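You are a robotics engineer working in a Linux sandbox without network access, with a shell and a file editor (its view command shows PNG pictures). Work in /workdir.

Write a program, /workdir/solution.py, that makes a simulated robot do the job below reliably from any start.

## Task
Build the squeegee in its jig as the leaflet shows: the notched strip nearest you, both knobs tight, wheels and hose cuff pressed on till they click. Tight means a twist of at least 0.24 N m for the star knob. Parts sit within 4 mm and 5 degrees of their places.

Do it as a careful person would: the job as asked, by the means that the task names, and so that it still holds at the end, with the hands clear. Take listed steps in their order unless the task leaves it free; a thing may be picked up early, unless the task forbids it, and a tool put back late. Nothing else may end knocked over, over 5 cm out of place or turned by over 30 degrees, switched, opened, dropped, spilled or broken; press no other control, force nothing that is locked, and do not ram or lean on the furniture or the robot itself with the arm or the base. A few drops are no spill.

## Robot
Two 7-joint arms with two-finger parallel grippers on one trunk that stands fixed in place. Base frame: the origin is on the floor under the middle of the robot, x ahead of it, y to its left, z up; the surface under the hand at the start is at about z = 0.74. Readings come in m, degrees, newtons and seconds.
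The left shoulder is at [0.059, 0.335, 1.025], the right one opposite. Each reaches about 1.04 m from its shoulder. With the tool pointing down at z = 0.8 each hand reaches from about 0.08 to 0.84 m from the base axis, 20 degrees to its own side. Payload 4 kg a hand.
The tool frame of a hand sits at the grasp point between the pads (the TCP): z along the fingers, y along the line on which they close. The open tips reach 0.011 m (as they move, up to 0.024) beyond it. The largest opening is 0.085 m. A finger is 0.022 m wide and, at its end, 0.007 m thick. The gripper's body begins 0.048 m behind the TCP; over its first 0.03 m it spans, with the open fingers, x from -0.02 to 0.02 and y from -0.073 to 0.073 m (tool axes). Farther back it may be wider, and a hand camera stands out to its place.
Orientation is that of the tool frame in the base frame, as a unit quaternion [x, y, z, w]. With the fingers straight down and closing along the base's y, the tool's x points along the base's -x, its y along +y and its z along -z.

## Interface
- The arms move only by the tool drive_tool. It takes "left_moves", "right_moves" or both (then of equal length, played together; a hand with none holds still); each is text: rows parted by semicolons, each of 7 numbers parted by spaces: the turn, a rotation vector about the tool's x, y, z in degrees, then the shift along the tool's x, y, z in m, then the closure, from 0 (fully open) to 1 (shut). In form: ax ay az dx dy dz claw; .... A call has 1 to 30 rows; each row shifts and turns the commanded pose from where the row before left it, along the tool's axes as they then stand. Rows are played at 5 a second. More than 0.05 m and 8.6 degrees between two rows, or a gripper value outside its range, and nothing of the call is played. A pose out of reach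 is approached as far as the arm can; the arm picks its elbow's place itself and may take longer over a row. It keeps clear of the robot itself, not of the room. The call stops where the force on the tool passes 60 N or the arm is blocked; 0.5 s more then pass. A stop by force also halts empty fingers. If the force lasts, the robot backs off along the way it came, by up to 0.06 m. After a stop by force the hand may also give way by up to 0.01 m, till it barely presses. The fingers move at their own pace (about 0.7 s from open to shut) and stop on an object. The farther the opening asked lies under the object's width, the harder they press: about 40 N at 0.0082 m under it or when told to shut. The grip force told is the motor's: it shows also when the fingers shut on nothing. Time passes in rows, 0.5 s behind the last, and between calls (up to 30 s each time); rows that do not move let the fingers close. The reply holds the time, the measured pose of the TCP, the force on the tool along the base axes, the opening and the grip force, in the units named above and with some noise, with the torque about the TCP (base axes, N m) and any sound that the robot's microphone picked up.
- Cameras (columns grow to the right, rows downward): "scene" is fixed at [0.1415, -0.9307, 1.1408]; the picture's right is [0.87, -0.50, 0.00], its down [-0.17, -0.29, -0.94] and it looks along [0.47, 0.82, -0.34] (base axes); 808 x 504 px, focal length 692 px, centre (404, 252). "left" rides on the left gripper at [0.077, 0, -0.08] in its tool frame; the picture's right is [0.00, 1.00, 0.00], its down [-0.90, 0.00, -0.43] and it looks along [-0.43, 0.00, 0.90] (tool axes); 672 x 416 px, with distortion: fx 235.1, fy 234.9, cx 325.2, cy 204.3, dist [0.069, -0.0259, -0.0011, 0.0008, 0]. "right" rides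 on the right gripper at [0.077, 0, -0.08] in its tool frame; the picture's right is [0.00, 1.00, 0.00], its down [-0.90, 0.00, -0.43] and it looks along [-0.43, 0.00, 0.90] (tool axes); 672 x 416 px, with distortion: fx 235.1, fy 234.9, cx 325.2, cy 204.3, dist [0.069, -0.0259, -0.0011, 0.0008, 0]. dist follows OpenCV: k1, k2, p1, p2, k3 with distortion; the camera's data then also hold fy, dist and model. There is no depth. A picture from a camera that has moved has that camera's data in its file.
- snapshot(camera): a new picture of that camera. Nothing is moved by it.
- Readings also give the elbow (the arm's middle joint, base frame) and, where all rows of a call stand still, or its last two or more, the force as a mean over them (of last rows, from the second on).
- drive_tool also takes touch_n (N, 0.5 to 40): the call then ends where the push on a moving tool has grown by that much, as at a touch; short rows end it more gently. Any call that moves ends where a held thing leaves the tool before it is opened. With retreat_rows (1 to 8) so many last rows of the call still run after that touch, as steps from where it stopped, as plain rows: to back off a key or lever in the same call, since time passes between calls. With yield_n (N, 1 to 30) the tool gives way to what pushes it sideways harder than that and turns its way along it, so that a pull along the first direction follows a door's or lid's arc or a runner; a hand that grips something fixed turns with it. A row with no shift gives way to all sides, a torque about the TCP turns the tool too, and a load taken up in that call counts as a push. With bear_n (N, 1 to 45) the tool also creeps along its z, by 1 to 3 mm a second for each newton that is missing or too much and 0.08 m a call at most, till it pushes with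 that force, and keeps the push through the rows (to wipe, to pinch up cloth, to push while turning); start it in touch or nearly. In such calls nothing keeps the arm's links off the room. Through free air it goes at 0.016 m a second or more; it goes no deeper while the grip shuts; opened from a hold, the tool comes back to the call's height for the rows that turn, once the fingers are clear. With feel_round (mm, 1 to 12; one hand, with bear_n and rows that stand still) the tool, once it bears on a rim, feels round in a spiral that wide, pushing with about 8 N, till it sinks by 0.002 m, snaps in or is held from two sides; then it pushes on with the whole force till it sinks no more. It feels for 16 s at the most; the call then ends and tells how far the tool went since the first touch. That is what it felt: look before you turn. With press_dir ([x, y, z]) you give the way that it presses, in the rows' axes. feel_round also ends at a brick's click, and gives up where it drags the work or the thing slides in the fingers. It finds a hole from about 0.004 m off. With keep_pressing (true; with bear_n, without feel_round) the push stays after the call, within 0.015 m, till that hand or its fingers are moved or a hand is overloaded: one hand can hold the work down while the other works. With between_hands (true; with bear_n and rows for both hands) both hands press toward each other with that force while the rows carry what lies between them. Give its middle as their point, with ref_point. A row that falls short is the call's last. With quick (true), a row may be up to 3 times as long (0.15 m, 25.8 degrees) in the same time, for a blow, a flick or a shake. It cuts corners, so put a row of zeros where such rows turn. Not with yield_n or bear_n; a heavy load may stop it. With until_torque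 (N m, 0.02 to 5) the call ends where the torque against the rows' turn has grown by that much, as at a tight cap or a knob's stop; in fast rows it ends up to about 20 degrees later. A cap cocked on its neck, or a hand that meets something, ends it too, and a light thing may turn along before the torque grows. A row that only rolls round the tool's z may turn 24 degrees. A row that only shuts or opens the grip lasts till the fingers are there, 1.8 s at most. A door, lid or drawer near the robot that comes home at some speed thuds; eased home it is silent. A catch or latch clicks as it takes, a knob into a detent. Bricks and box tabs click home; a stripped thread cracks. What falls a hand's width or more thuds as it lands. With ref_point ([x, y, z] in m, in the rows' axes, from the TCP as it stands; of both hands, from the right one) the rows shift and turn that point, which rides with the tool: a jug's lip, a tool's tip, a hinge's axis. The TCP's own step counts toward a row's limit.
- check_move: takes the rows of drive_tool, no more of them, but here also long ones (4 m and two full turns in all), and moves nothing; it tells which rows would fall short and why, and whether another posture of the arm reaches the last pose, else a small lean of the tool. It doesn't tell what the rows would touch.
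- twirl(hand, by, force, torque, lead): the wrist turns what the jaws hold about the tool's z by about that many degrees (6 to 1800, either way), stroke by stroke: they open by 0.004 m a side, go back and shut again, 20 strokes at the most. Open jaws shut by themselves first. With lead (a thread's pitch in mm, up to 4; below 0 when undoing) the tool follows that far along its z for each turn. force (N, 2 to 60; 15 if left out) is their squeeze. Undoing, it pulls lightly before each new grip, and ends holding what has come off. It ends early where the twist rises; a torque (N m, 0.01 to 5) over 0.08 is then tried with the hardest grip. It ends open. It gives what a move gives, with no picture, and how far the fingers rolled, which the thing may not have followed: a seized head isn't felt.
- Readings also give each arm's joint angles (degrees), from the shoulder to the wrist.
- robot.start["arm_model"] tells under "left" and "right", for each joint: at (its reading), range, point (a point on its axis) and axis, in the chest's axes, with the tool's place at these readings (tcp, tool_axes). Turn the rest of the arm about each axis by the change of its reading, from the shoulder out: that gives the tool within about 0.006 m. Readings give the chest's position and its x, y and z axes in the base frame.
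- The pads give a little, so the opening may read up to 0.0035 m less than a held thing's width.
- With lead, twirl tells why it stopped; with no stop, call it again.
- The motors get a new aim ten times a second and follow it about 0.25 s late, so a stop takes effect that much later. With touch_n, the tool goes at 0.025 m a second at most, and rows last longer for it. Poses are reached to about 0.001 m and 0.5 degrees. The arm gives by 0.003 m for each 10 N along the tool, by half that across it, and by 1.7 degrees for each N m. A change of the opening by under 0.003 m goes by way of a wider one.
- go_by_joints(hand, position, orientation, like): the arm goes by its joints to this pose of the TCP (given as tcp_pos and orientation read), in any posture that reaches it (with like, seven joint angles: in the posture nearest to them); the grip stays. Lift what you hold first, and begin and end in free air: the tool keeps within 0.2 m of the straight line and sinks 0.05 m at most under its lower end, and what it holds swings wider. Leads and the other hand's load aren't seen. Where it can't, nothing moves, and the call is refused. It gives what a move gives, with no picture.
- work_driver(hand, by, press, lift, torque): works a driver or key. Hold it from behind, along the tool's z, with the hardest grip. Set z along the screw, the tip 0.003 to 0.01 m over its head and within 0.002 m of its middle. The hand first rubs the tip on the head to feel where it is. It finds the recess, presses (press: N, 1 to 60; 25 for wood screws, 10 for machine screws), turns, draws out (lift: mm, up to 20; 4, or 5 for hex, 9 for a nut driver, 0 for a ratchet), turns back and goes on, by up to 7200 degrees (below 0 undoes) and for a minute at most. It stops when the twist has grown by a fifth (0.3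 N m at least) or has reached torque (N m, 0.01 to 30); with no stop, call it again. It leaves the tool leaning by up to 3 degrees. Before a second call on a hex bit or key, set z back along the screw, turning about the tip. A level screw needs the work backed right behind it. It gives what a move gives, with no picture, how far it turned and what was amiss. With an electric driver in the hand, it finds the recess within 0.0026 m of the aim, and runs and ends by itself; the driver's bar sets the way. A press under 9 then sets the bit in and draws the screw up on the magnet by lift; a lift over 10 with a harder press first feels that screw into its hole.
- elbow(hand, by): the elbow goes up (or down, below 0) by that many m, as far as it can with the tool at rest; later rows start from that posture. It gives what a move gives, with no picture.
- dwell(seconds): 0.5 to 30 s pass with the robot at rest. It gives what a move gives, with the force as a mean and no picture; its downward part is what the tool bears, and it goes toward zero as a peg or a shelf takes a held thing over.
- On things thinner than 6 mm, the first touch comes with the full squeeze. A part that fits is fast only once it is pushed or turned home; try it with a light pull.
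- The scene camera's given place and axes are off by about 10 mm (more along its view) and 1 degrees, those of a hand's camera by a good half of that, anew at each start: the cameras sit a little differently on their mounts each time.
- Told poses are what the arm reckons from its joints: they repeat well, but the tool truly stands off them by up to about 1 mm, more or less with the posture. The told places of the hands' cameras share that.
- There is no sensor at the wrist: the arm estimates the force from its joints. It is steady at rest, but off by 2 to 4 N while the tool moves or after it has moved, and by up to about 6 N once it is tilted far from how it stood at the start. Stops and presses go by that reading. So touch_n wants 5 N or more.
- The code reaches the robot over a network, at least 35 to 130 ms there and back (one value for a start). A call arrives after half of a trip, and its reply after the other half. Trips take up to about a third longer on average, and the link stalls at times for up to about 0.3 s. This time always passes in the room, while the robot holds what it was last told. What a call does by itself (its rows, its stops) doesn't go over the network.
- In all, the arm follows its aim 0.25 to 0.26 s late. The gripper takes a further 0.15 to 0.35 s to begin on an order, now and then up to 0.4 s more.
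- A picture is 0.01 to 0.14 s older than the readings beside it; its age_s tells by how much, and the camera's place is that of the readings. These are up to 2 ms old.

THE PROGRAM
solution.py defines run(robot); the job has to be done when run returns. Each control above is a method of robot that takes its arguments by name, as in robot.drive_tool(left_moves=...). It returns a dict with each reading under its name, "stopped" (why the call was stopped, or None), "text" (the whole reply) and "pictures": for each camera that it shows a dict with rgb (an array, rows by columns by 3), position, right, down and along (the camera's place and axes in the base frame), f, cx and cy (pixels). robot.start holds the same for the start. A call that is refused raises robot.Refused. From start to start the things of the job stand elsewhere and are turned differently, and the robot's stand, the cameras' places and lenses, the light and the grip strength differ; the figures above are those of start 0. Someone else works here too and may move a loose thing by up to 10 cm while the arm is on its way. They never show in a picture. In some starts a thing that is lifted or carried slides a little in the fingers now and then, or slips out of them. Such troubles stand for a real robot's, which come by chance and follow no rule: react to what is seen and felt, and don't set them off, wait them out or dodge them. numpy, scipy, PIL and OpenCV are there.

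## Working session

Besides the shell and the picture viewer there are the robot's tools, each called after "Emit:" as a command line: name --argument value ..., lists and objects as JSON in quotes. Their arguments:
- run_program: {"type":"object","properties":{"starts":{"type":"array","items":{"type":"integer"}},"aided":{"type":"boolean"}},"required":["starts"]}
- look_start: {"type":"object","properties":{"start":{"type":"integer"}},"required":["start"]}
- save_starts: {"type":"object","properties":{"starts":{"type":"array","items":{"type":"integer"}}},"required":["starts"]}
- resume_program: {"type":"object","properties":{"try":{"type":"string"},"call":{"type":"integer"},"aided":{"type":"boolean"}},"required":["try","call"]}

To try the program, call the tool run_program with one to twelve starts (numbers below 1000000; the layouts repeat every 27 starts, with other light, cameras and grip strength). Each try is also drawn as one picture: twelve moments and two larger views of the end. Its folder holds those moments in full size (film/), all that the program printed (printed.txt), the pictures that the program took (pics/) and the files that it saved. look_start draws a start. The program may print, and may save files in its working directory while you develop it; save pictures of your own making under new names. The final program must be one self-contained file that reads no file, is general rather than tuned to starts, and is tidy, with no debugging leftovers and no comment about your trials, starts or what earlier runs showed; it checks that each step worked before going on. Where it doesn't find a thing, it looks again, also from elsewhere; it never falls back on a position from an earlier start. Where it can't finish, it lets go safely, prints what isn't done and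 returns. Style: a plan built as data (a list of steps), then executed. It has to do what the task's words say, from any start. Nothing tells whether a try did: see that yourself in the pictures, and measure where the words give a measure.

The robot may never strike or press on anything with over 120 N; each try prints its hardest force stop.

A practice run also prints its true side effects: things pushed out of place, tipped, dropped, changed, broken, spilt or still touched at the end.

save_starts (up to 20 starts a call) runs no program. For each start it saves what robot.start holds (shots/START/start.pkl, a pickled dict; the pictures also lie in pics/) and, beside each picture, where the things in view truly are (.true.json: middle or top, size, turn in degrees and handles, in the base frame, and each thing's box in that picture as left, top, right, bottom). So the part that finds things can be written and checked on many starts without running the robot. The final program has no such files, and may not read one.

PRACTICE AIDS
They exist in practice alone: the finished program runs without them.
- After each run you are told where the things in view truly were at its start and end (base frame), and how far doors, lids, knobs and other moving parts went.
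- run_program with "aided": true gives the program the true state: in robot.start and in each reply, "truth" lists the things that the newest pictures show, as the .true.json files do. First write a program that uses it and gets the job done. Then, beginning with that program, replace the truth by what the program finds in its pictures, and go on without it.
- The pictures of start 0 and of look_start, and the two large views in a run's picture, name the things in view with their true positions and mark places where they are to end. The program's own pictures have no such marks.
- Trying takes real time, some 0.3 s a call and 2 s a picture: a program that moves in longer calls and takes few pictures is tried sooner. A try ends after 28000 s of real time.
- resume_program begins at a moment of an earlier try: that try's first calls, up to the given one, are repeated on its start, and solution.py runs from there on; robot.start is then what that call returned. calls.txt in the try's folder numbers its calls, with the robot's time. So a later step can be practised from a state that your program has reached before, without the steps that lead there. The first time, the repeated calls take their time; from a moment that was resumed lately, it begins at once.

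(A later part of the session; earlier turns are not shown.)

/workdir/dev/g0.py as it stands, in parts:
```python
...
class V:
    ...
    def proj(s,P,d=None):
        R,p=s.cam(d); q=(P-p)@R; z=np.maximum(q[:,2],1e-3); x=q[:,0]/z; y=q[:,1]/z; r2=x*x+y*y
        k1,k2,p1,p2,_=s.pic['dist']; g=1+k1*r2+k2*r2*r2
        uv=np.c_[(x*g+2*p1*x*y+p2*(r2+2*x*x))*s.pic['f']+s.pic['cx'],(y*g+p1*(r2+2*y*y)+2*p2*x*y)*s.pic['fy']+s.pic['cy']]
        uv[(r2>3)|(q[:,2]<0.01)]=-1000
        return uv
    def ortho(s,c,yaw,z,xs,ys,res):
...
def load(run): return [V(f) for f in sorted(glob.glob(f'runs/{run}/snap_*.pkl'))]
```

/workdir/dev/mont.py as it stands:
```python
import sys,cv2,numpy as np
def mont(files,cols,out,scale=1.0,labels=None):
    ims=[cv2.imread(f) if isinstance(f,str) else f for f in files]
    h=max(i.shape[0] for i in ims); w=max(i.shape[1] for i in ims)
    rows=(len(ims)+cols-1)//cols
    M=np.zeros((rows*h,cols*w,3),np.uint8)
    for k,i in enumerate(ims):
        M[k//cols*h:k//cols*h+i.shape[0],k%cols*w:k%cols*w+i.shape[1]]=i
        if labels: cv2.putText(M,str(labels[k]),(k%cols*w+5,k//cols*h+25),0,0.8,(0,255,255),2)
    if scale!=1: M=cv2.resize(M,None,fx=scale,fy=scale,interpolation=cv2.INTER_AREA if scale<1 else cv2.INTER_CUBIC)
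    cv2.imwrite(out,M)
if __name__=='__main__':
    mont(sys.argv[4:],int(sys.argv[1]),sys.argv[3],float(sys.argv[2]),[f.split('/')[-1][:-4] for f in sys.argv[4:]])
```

View /workdir/dev/m.png

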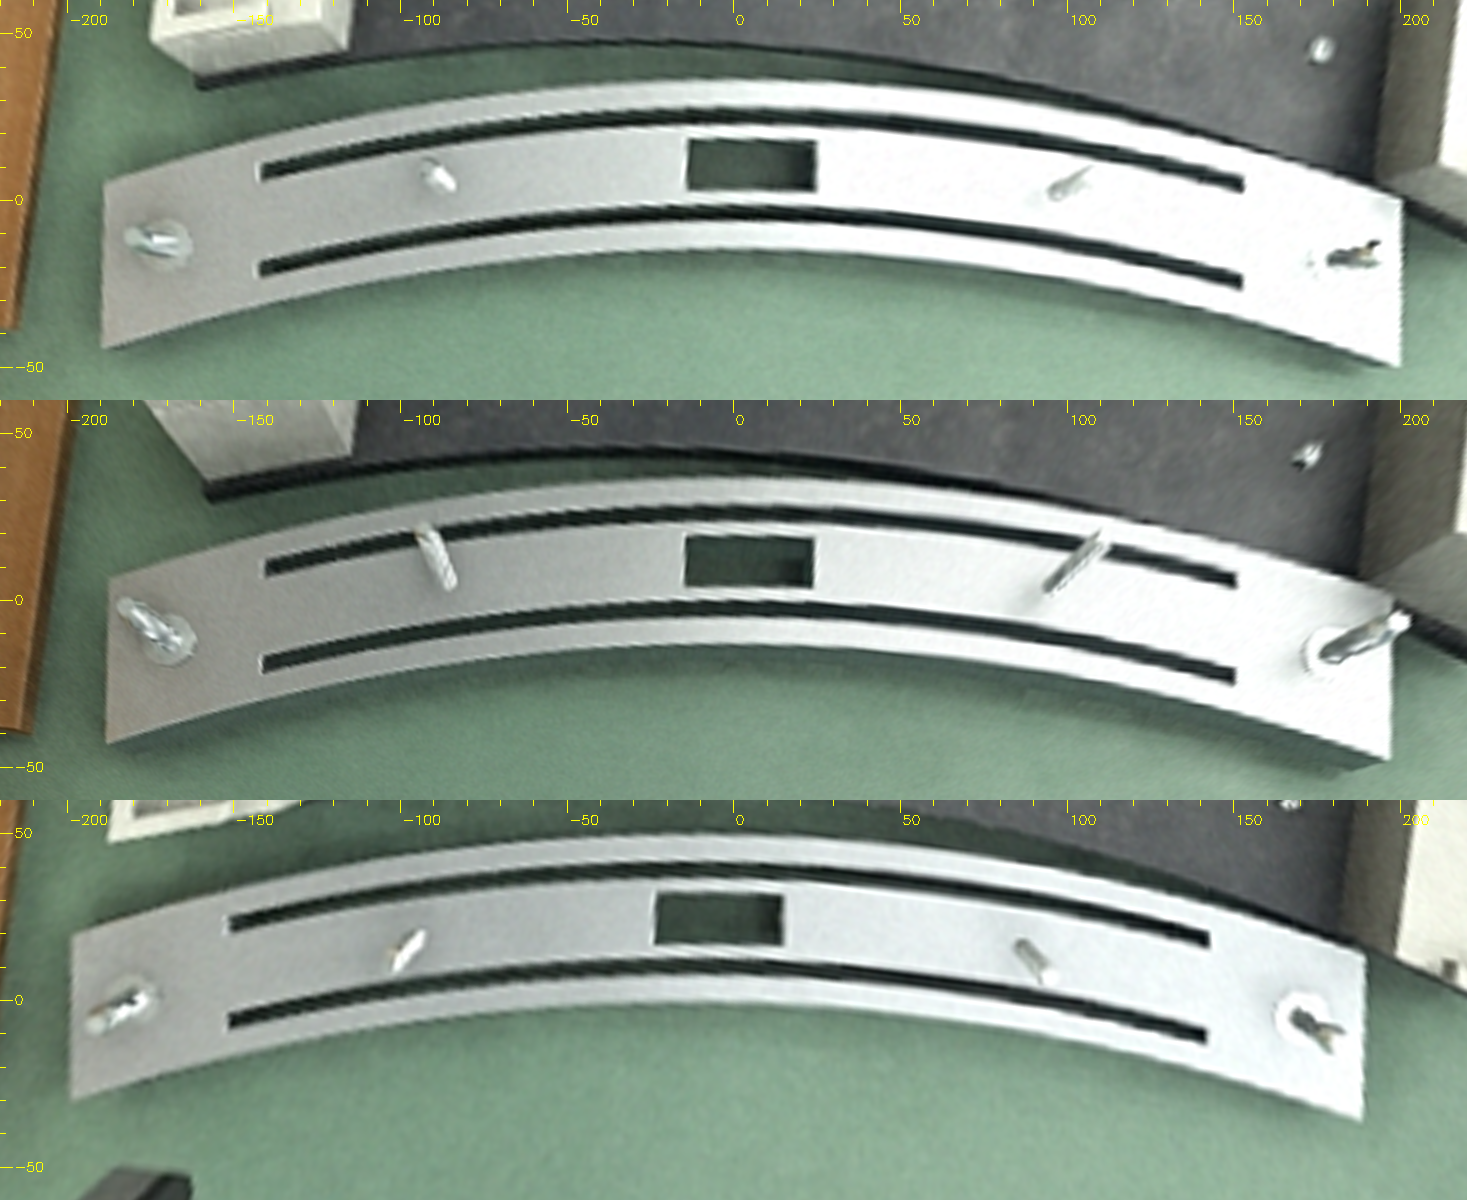

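```bash
cd /workdir; cat > dev/g1.py <<'E'
import sys; sys.path.insert(0,'dev')
from g0 import *
from scipy.ndimage import map_coordinates
from scipy.optimize import least_squares
def sag(x,R): return -(R-np.sqrt(R*R-x*x))
def band(a,b,y,z,R,n=None):
    x=np.linspace(a,b,n or 30); return np.c_[x,sag(x,R)+y,x*0+z]
def line(a,b,n=6): 
    t=np.linspace(0.15,0.85,n)[:,None]; return np.array(a)*(1-t)+np.array(b)*t
def ring(c,r,n=24,a0=0,a1=360):
    a=np.radians(np.linspace(a0,a1,n)); return np.c_[c[0]+r*np.cos(a),c[1]+r*np.sin(a),0*a+c[2]]
def pack(curves):
    P=np.vstack([c for c,s in curves]); T=np.vstack([np.gradient(c,axis=0) for c,s in curves]); T/=np.linalg.norm(T,axis=1)[:,None]
    return P,T,np.concatenate([[s]*len(c) for c,s in curves])
def fingers_mask(v):
    g=cv2.GaussianBlur(v.rgb,(0,0),1.5).max(2); m=(g<62).astype(np.uint8); m[:225]=0
    n,l=cv2.connectedComponents(m); ids=set(l[-1])-{0}; m=np.isin(l,list(ids)).astype(np.uint8)
    return cv2.dilate(cv2.morphologyEx(m,cv2.MORPH_CLOSE,np.ones((15,15))),np.ones((17,17)))>0
def search(v,P,T,S,rad,thr=3):
    uv=v.proj(P); t=v.proj(P+T*1e-4)-uv; L=np.linalg.norm(t,axis=1)+1e-12; t/=L[:,None]; n=np.c_[t[:,1],-t[:,0]]
    o=np.arange(-rad-1,rad+1.01,0.5); H,W=v.rgb.shape[:2]
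    ok=(uv[:,0]>8)&(uv[:,0]<W-9)&(uv[:,1]>8)&(uv[:,1]<H-9)
    if not hasattr(v,'m'): v.m=fingers_mask(v)
    ok[ok]&=~v.m[uv[ok,1].astype(int),uv[ok,0].astype(int)]
    pr=0
    for k in (-1,0,1):
        q=uv[:,None]+n[:,None]*o[None,:,None]+t[:,None]*k
        pr=pr+np.stack([map_coordinates(v.img[...,c],[q[...,1],q[...,0]],order=1) for c in range(3)],-1)/3
    g=pr[:,2:]-pr[:,:-2]; o=o[1:-1]
    m=np.where(S[:,None]==0,np.linalg.norm(g,axis=2)/1.7,g.mean(2)*S[:,None])
    i=np.argmax(m[:,1:-1],1)+1; r=np.arange(len(i)); a,b,c=m[r,i-1],m[r,i],m[r,i+1]
    ok&=(b>thr)&(b>=a)&(b>=c); d=o[i]+0.25*(a-c)/np.minimum(a-2*b+c,-1e-6)
    return uv+n*d[:,None],n,ok
def fit(vs,model,par,free,rads=(4,3,2,2),eye=False,perview=0.0004,verbose=True,thr=3):
    # model(par,view)->curves in world
    names=list(free); hs=sorted(set(v.h for v in vs))
    for v in vs:
        if not hasattr(v,'e'): v.e=np.zeros(6)
    for rad in rads:
        obs=[]
        for v in vs:
            v.d=EYE[v.h]+v.e
            obs.append(search(v,*pack(model(par,v)),rad,thr))
        def res_v(v,ob,p,d):
            P=np.vstack([c for c,s in model(p,v)]); q,n,ok=ob
            return ((v.proj(P[ok],d)-q[ok])*n[ok]).sum(1)
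        for it in range(4):
            N=len(names)+6*len(hs)+6*len(vs); A=np.zeros((N,N)); b=np.zeros(N); allr=[]
            for k,(v,ob) in enumerate(zip(vs,obs)):
                d=EYE[v.h]+v.e; r=res_v(v,ob,par,d); J=np.zeros((len(r),N)); allr.append(r)
                for j,nm in enumerate(names):
                    p=dict(par); p[nm]+=1e-6; J[:,j]=(res_v(v,ob,p,d)-r)/1e-6
                for j in range(6):
                    dd=d.copy(); dd[j]+=1e-6; c=(res_v(v,ob,par,dd)-r)/1e-6
                    J[:,len(names)+6*len(hs)+6*k+j]=c
                    if eye: J[:,len(names)+6*hs.index(v.h)+j]=c
                w=1/(1+(r/(0.15*rad+0.05))**2)/0.5**2
                A+=J.T@(J*w[:,None]); b-=J.T@(r*w)
            pr=np.r_[np.ones(len(names))*1e3,np.ones(6*len(hs))*1e3,np.tile([1/perview**2]*3+[1/(perview*1.5)**2]*3,len(vs))]
            x0=np.r_[np.zeros(len(names)+6*len(hs)),np.concatenate([v.e for v in vs])]
            dx=np.linalg.solve(A+np.diag(pr),b-pr*x0)
            for j,nm in enumerate(names): par[nm]+=dx[j]
            for j,h in enumerate(hs): EYE[h]=EYE[h]+dx[len(names)+6*j:][:6]
            for k,v in enumerate(vs): v.e=v.e+dx[len(names)+6*len(hs)+6*k:][:6]
    for v in vs: v.d=EYE[v.h]+v.e
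    if verbose:
        r=np.concatenate(allr); print('n',len(r),'med',np.median(abs(r)).round(3),{k:round(float(par[k])*1000,2) for k in names})
    return par
def draw(v,curves,scale=3,pad=25):
    im=cv2.resize(v.rgb[:,:,::-1],None,fx=scale,fy=scale,interpolation=cv2.INTER_CUBIC)
    uv=v.proj(np.vstack([c for c,s in curves])); uv=(uv+0.5)*scale-0.5
    uv=uv[(uv[:,0]>0)&(uv[:,1]>0)&(uv[:,0]<im.shape[1])&(uv[:,1]<im.shape[0])]
    for p in uv: cv2.circle(im,(int(p[0]*16),int(p[1]*16)),14,(255,0,255),-1,cv2.LINE_AA,4)
    a=np.maximum(uv.min(0)-pad,0).astype(int); b=(uv.max(0)+pad).astype(int)
    return im[a[1]:b[1],a[0]:b[0]]
def place(curves,p,pre,z=0.74):
    R=Rot.from_euler('z',p[pre+'a']).as_matrix(); return [(c@R.T+[p[pre+'x'],p[pre+'y'],z],s) for c,s in curves]
EYE={'left':np.zeros(6),'right':np.zeros(6)}
def frame(p,v):
    R,z,w,L,s,sw,sl=p['R'],p['h'],p['w'],p['L'],p['s'],p['sw'],p['sl']; c=[]
    # sign +1: brighter to the left of the tangent (seen from above)
    c+=[(band(-L+.004,L-.004,w,z,R,40),-1),(band(-L+.004,L-.004,-w,z,R,40),1)]
    for y in (s,-s):
        c+=[(band(-sl+.003,sl-.003,y+sw,z,R),1),(band(-sl+.003,sl-.003,y-sw,z,R),-1)]
        for e in (1,-1): c+=[(line((e*sl,sag(sl,R)+y-.001,z),(e*sl,sag(sl,R)+y+.001,z),2),-e)]
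    for e in (1,-1):
        c+=[(line((e*L,sag(L,R)-w,z),(e*L,sag(L,R)+w,z),10),e),(line((e*p['wx'],-p['wy'],z),(e*p['wx'],p['wy'],z),4),-e),(line((-p['wx'],e*p['wy'],z),(p['wx'],e*p['wy'],z),6),e)]
    return place(c,p,'f')
if __name__=='__main__':
    vs=load('006_start5')
    a=np.radians(-83); par=dict(fx=0.512+0.017*-np.sin(a),fy=0.02+0.017*np.cos(a),fa=a,R=0.6,h=0.008,w=0.026,L=0.2,s=0.015,sw=0.0025,sl=0.152,wx=0.02,wy=0.008)
    L=vs[:21]; EYE['left'][:]=[-0.005,0.003,-0.009,0,0,0]
    # coarse: per view shift search
    for h,grp in (('left',vs[:12]),('right',[vs[30]])):
      best=[]
      P,T,S=pack(frame(par,None))
      for dx in np.arange(-.012,.0121,.002):
        for dy in np.arange(-.012,.0121,.002):
          for dz in (-.009,-0.004,0,.004,.009):
            sc=0
            for v in grp[:7:2]:
                v.d=np.array([dx,dy,dz,0,0,0]); q,n,ok=search(v,P[::3],T[::3],S[::3],1,10); sc+=ok.sum()
            best.append((sc,dx,dy,dz))
      print(sorted(best)[-3:]); EYE[h]=np.r_[max(best)[1:],0,0,0]
    fit(vs[:14],frame,par,['fx','fy','fa'],rads=(4,3,2),eye=True)
    fit(vs[:16],frame,par,['fx','fy','fa','R','h','w','s','sw','sl','wx','wy'],rads=(2,2),eye=True)
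    print(EYE); 
    for v in vs[:16]: print((v.e*1000).round(2))
    pickle.dump((par,EYE),open('dev/g1.pkl','wb'))
    cv2.imwrite('dev/m.png',draw(vs[12],frame(par,None)))
E
time python3 dev/g1.py
```

```text
[(np.int64(185), np.float64(0.004), np.float64(0.008), -0.009), (np.int64(185), np.float64(0.006000000000000002), np.float64(0.006000000000000002), -0.004), (np.int64(209), np.float64(0.006000000000000002), np.float64(0.008), -0.009)]
[(np.int64(19), np.float64(0.004), np.float64(0.002), 0.009), (np.int64(20), np.float64(0.006000000000000002), np.float64(-0.004), 0.004), (np.int64(20), np.float64(0.006000000000000002), np.float64(0.008), 0.009)]
n 3037 med 0.105 {'fx': 529.17, 'fy': 21.37, 'fa': -1453.79}
n 3260 med 0.085 {'fx': 529.19, 'fy': 21.5, 'fa': -1455.45, 'R': 600.26, 'h': 11.16, 'w': 25.9, 's': 14.99, 'sw': 2.6, 'sl': 151.47, 'wx': 19.99, 'wy': 8.08}
{'left': array([ 0.0044,  0.0065, -0.0095, -0.0074,  0.0059, -0.0052]), 'right': array([0.006, 0.008, 0.009, 0.   , 0.   , 0.   ])}
[ 0.34 -0.25  0.38  0.14  0.2   0.75]
[ 0.23 -0.51  0.71  0.3  -0.12  1.46]
[ 0.07 -0.63 -0.31  0.41 -0.09  0.27]
[-0.13  0.47 -0.16 -0.36  0.22 -0.57]
[-0.19  0.12 -0.1  -0.08 -0.04 -0.12]
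[-0.04 -0.15  0.17 -0.02  0.37 -1.01]
[-0.4   0.04  0.09 -0.11 -0.39 -0.98]
[-0.04 -0.38  0.27  0.19 -0.12  0.31]
[-0.21  0.82 -0.19 -0.44 -0.25  0.02]
[-0.15  0.42 -0.28 -0.23  0.13 -0.56]
[-0.1   0.1  -0.05  0.07 -0.07 -0.04]
[ 0.26  0.01  0.05 -0.01 -0.15  0.31]
[-0.02 -0.13 -0.04  0.13 -0.04  0.02]
[ 0.07  0.16 -0.13 -0.07  0.07 -0.11]
[ 0.28 -0.13 -0.2   0.08  0.2   0.27]
[ 0.02  0.04 -0.21 -0.01  0.11 -0.  ]
real	0m5.673s
user	0m7.326s
sys	0m0.159s
```

```bash
cd /workdir; cat > dev/g2.py <<'E'
from g1 import *
par,E=pickle.load(open('dev/g1.pkl','rb')); EYE.update(E)
vs=load('006_start5')
for v in vs: v.d=EYE[v.h]
def crop(v,P,w,h,sc):
    u=v.proj(np.array([P]))[0]; im=cv2.getRectSubPix(v.rgb[:,:,::-1].copy(),(w,h),(float(u[0]),float(u[1]))); return cv2.resize(im,None,fx=sc,fy=sc,interpolation=cv2.INTER_CUBIC)
if __name__=='__main__':
    from mont import mont
    a=vs[3].ortho((0.61,0.03),-90,0.746,(-0.24,0.24),(-0.07,0.06),0.0003)
    b=vs[6].ortho((0.61,0.03),-90,0.775,(-0.24,0.24),(-0.07,0.06),0.0003)
    cs=[crop(vs[i],P,133,110,4) for i,P in ((12,(0.58,0.2,0.77)),(13,(0.58,0.2,0.77)),(20,(0.58,0.2,0.77)),(20,(0.48,0.19,0.76)),(12,(0.48,0.19,0.76)),(18,(0.393,0.443,0.76)))]
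    mont(cs,3,'dev/t.png'); t=cv2.imread('dev/t.png')
    cv2.imwrite('dev/m.png',np.vstack([a[:,:1596],b[:,:1596],t]))
E
python3 dev/g2.py
```

```text
(no output)
```

View /workdir/dev/m.png

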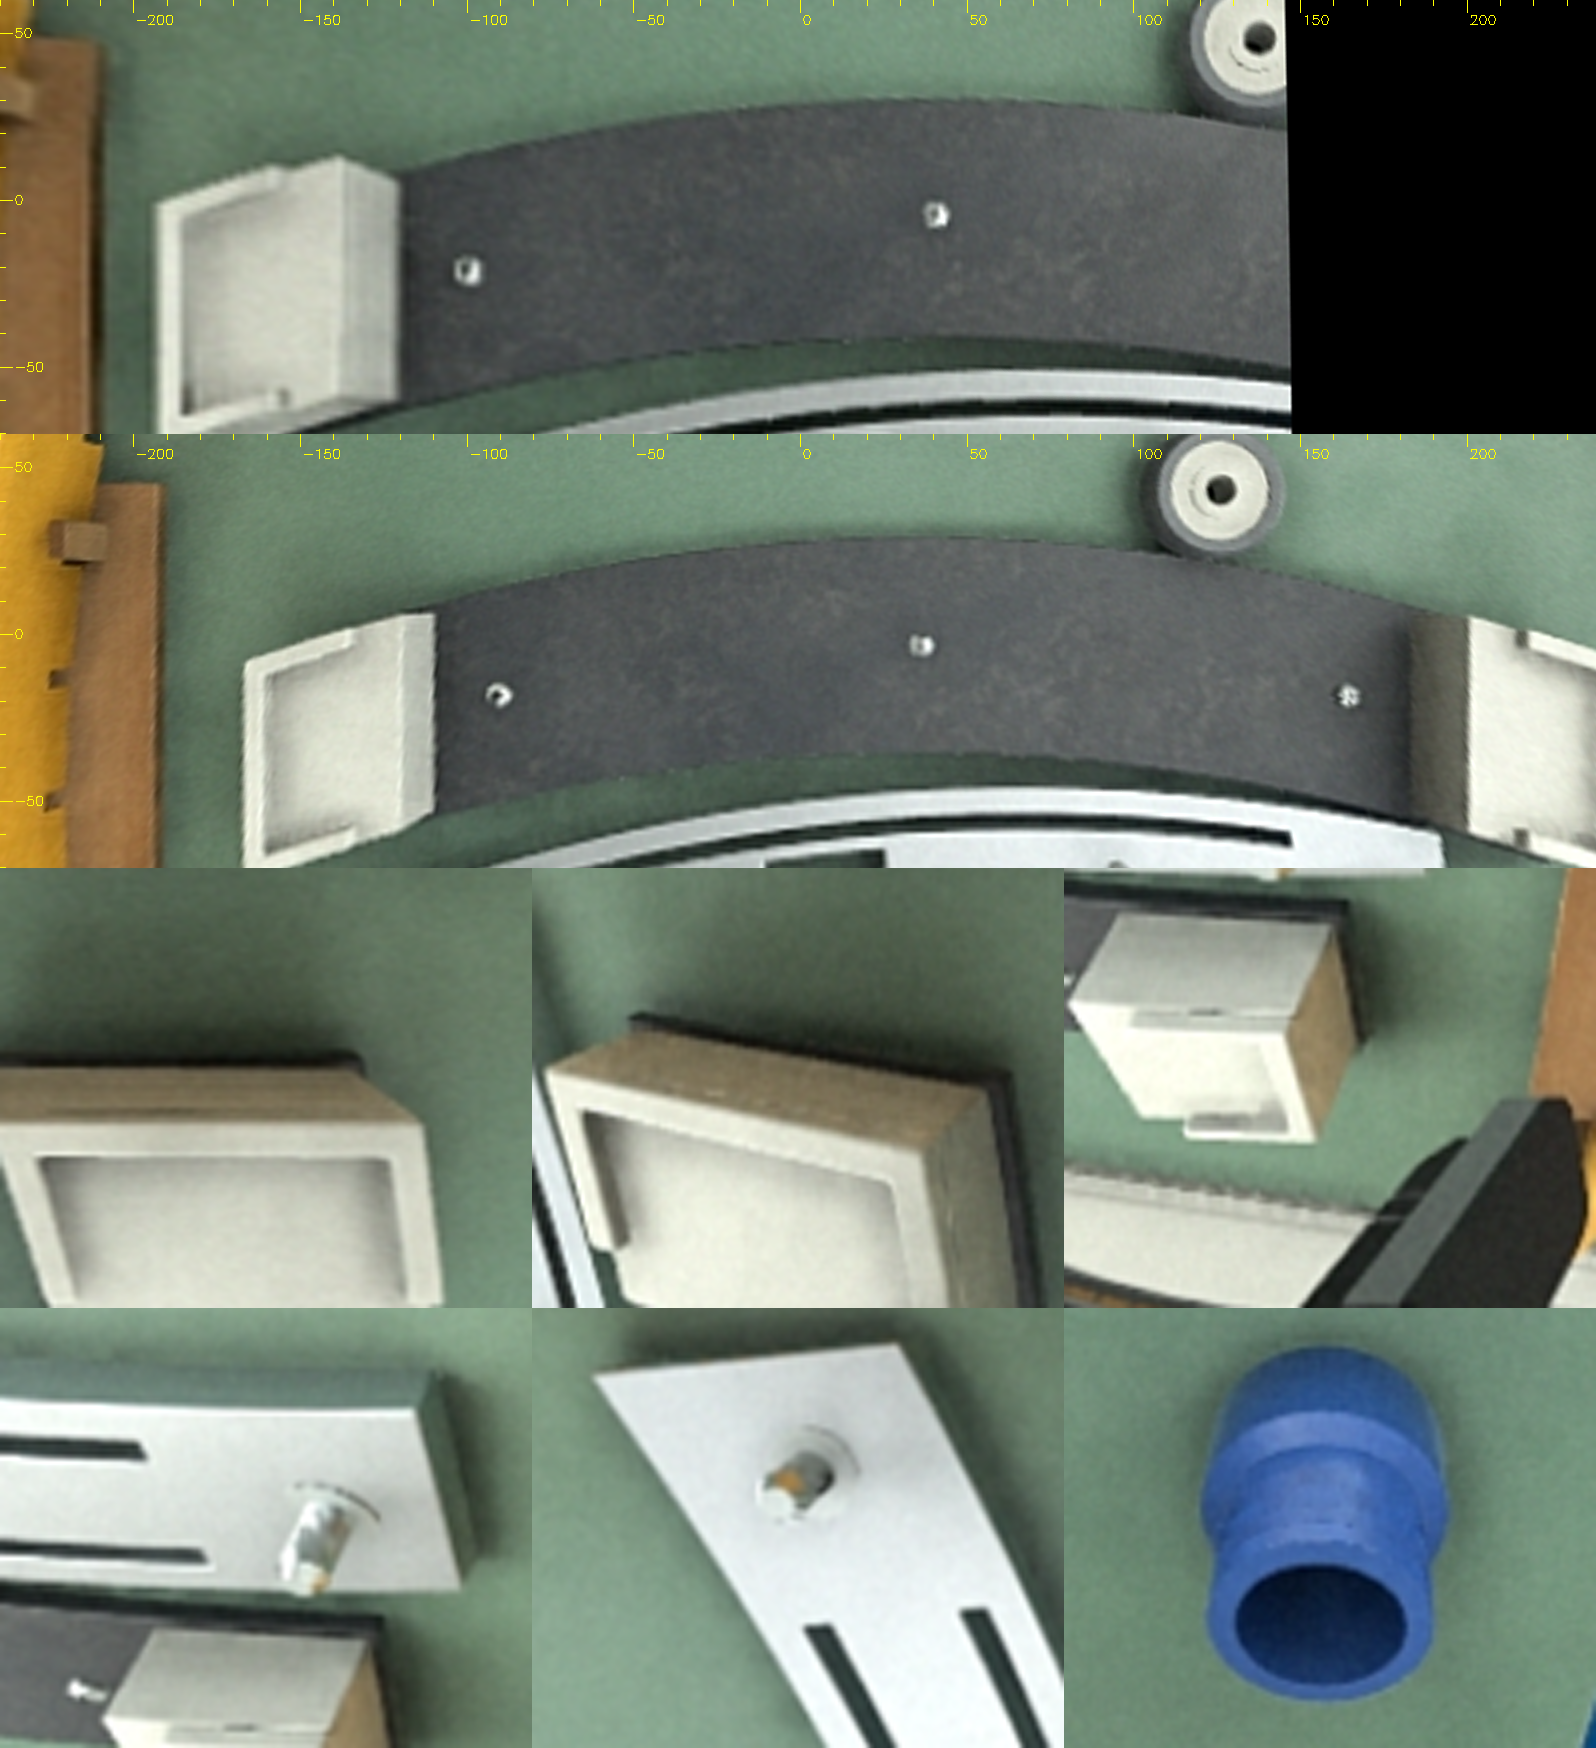

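```bash
cd /workdir; cat > dev/g3.py <<'E'
from g2 import *
from mont import mont
def campos(v,p,pre):
    R=Rot.from_euler('z',p[pre+'a']).as_matrix(); return R.T@(v.p-[p[pre+'x'],p[pre+'y'],0.74])
def jig(p,v):
    R=0.6; c=[]; o=campos(v,p,'j')
    for e in (1,-1):
        if (o[1]-e*0.036)*e<0.0: c+=[(band(-.15,.15,e*p['pw'],p['ph'],R),e)]
        else: c+=[(band(-.15,.15,e*p['pw'],0,R),e)]
        ox,ix,bx,bw,iw,rz,fz,rx=[p[k] for k in 'ox ix bx bw iw rz fz rx'.split()]
        c+=[(line((e*ox,sag(ox,R)-bw,rz),(e*ox,sag(ox,R)+bw,rz),10),0),(line((e*bx,sag(bx,R)-bw,fz),(e*bx,sag(bx,R)+bw,fz),10),0)]
        c+=[(line((e*ix,sag(ix,R)-iw,rz),(e*ix,sag(ix,R)+iw,rz),10),0)]
        if (o[0]-e*bx)*e<-0.03: c+=[(line((e*bx,sag(bx,R)-bw,p['ph']),(e*bx,sag(bx,R)+bw,p['ph']),10),0)]
        for g in (1,-1):
            c+=[(band(e*(rx+.003),e*(ox-.003),g*bw,rz,R,6),0),(band(e*(rx+.003),e*(ix-.003),g*iw,rz,R,6),0),(band(e*(bx+.002),e*(rx-.005),g*bw,fz,R,3),0)]
    return place(c,p,'j')
def cyl(v,c,r,z0,z1,n=6):
    d=np.array([v.p[0]-c[0],v.p[1]-c[1],0]); D=np.linalg.norm(d); d/=D; a=np.arccos(min(r/D,1)); o=[]
    for e in (1,-1):
        q=np.array([c[0],c[1],0])+r*(Rot.from_euler('z',e*a).as_matrix()@d); o.append((line(q+[0,0,z0],q+[0,0,z1],n),0))
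    return o
def frame2(p,v):
    c=frame(p,v); o=campos(v,p,'f'); b=[]
    for e in (1,-1):
        if (o[1]-e*0.026)*e>0.07: b+=[(band(-.19,.19,e*p['w'],0,0.6),0)]
    c+=place(b,p,'f')
    for e in (1,-1):
        for x,r,z0,z1 in ((p['sx'],p['sr'],.012,.033),(p['px'],p['pr'],.014,.028)):
            q=place([(np.array([[e*x,sag(x,0.6),0]]),0)],p,'f')[0][0][0]; c+=cyl(v,q,r,0.74+z0,0.74+z1)
    return c
if __name__=='__main__':
    par.update(jx=0.6055,jy=-0.01,ja=-np.pi/2,pw=0.036,ph=0.006,ox=0.207,ix=0.201,bx=0.162,bw=0.032,iw=0.027,rz=0.041,fz=0.034,rx=0.175,sx=0.095,sr=0.003,px=0.178,pr=0.004)
    L=vs[:16]+[vs[20]]
    fit(L,frame,par,['fx','fy','fa','h'],rads=(2,2),eye=True)
    fit(L,jig,par,['jx','jy','ja','rz','fz','ph'],rads=(4,3,3),perview=0.0003)
    both=lambda p,v: frame2(p,v)+jig(p,v)
    fit(L,both,par,'fx fy fa h jx jy ja pw ph ox ix bx bw iw rz fz sx sr px pr'.split(),rads=(3,2,2,1.5),eye=True)
    print(EYE)
    pickle.dump((par,EYE),open('dev/g3.pkl','wb'))
    mont([draw(vs[i],both(par,vs[i]),3)[:800,:900] for i in (12,13,14,20)],2,'dev/m.png')
E
python3 dev/g3.py
```

```text
n 3329 med 0.086 {'fx': 529.17, 'fy': 21.55, 'fa': -1455.99, 'h': 11.36}
n 1842 med 0.294 {'jx': 605.18, 'jy': -10.13, 'ja': -1570.7, 'rz': 37.79, 'fz': 31.46, 'ph': 6.13}
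n 5737 med 0.121 {'fx': 529.15, 'fy': 21.66, 'fa': -1456.25, 'h': 11.52, 'jx': 605.23, 'jy': -10.42, 'ja': -1571.92, 'pw': 36.15, 'ph': 5.58, 'ox': 207.13, 'ix': 201.45, 'bx': 162.41, 'bw': 32.94, 'iw': 27.29, 'rz': 37.39, 'fz': 31.19, 'sx': 93.76, 'sr': 2.75, 'px': 179.29, 'pr': 2.71}
{'left': array([ 0.0045,  0.0068, -0.0099, -0.0069,  0.0052, -0.0044]), 'right': array([0.006, 0.008, 0.009, 0.   , 0.   , 0.   ])}
```

View /workdir/dev/m.png

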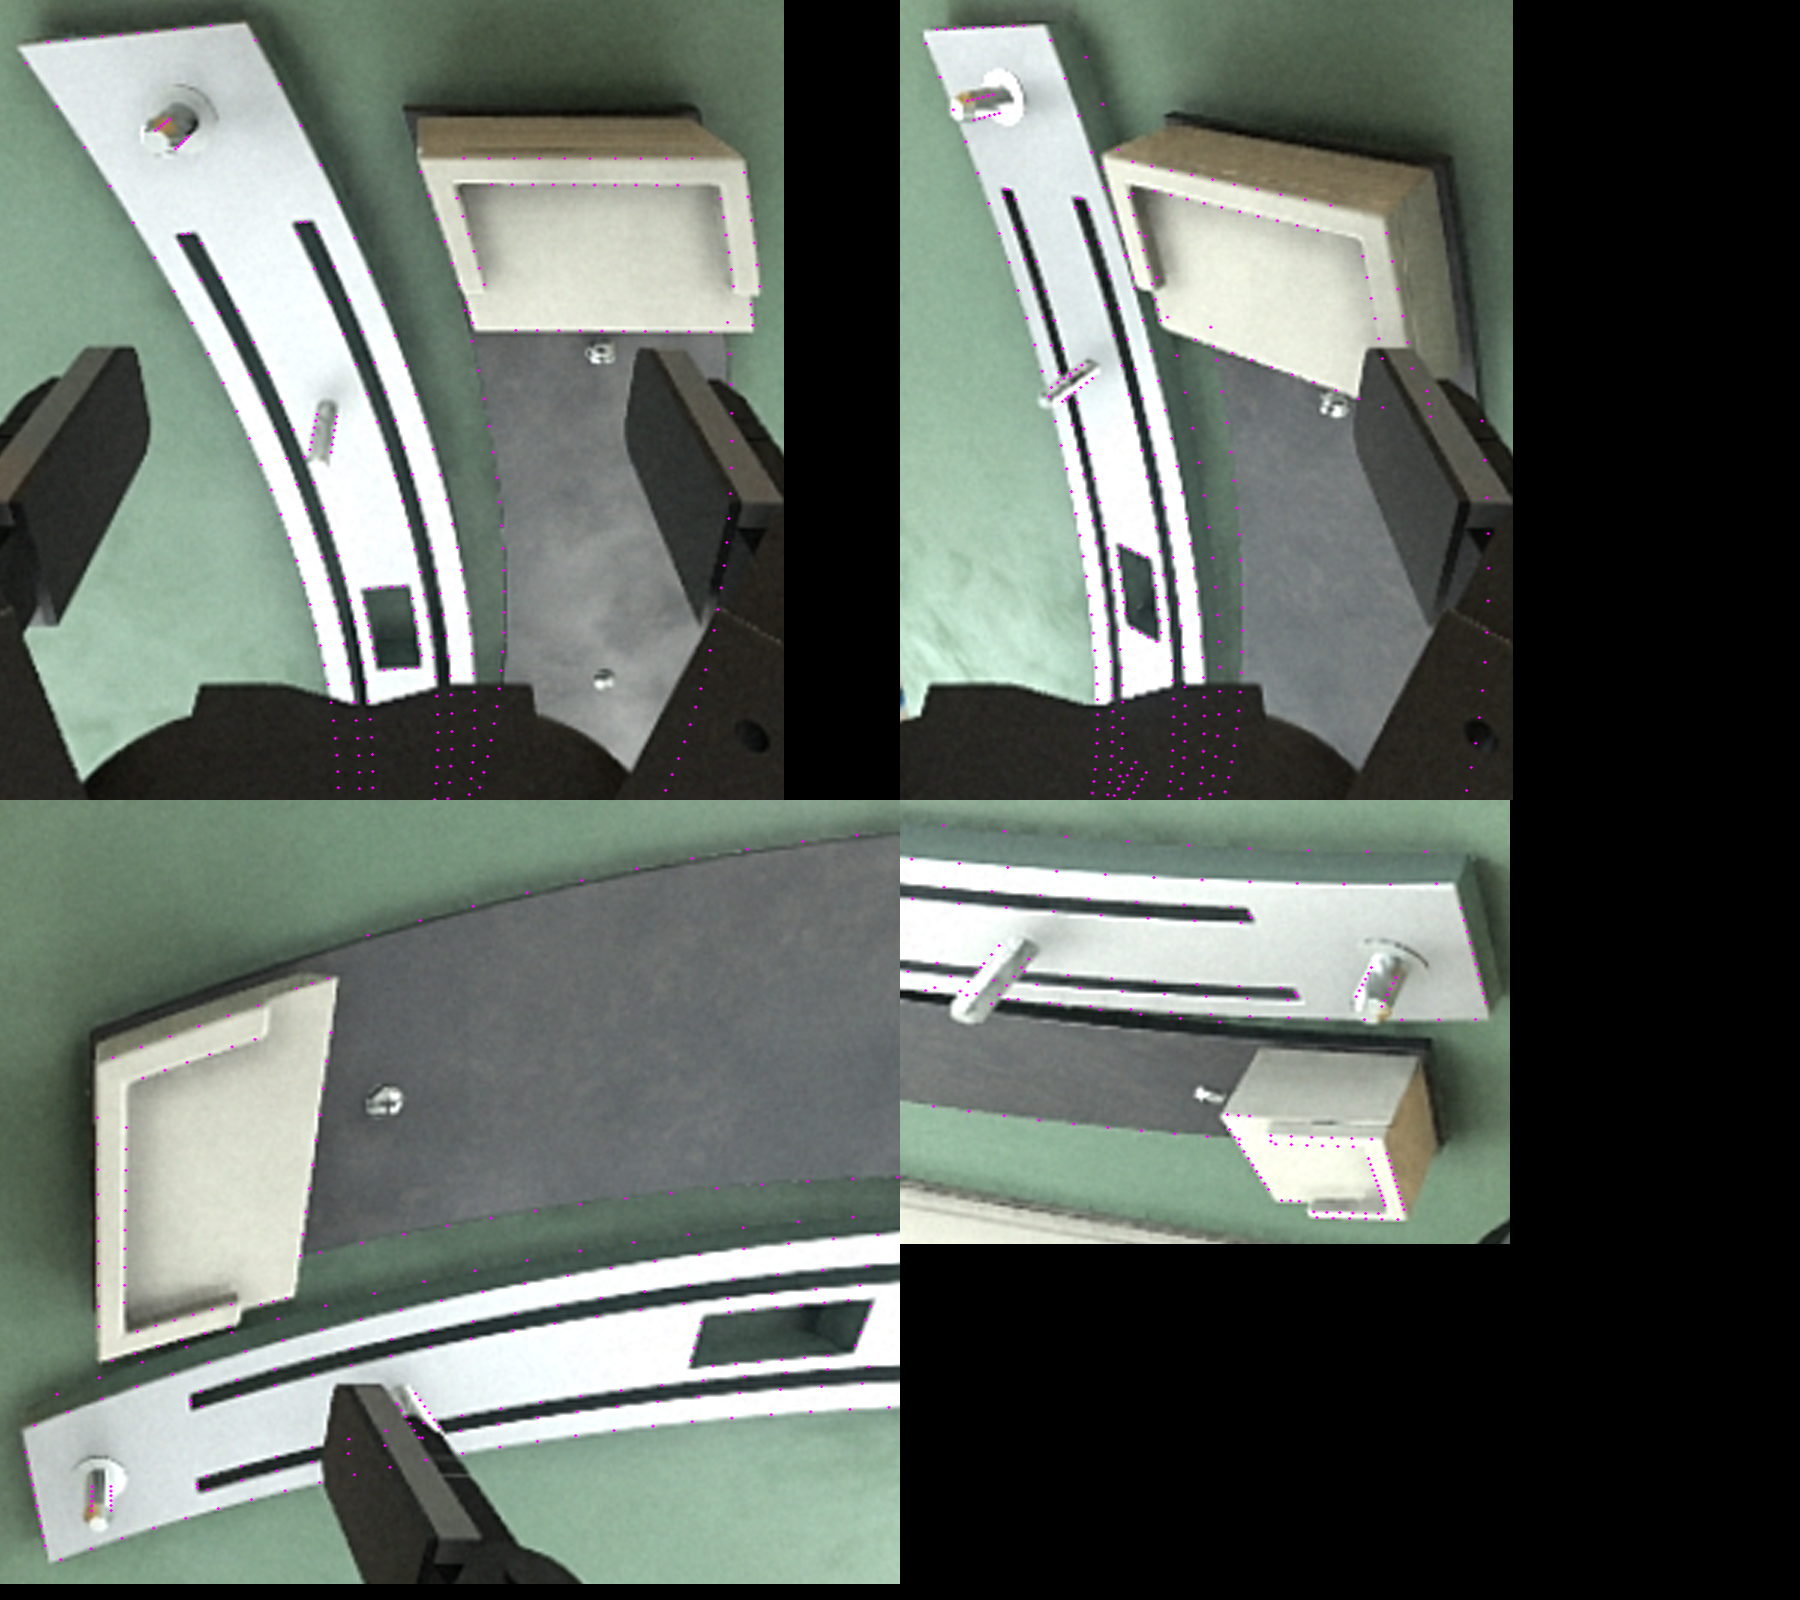

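```bash
cd /workdir; cat > dev/g4.py <<'E'
from g3 import *
par,E=pickle.load(open('dev/g3.pkl','rb')); EYE.update(E); EYE['right']=np.zeros(6)
for v in vs: v.d=EYE[v.h]
if __name__=='__main__':
    a=vs[17].ortho((0.554,0.29),0,0.789,(-0.17,0.17),(-0.05,0.06),0.0003)
    b=vs[23].ortho((0.574,-0.289),177,0.756,(-0.17,0.17),(-0.05,0.05),0.0003)
    cs=[crop(vs[i],P,w,int(w*.8),560/w) for i,P,w in ((20,(0.43,0.26,0.77),200),(27,(0.44,-0.29,0.75),160),(24,(0.574,-0.3,0.76),140),(29,(0.477,-0.443,0.75),80),(28,(0.477,-0.443,0.75),80),(31,(0.736,-0.452,0.745),90))]
    mont(cs,3,'dev/t.png'); t=cv2.imread('dev/t.png')
    mont([np.vstack([a,b]),crop(vs[19],(0.393,0.443,0.76),110,140,5)],2,'dev/u.png'); u=cv2.imread('dev/u.png')
    cv2.imwrite('dev/m.png',np.vstack([u[:,:1680],t[:,:1680]]))
E
python3 dev/g4.py
```

```text
(no output)
```

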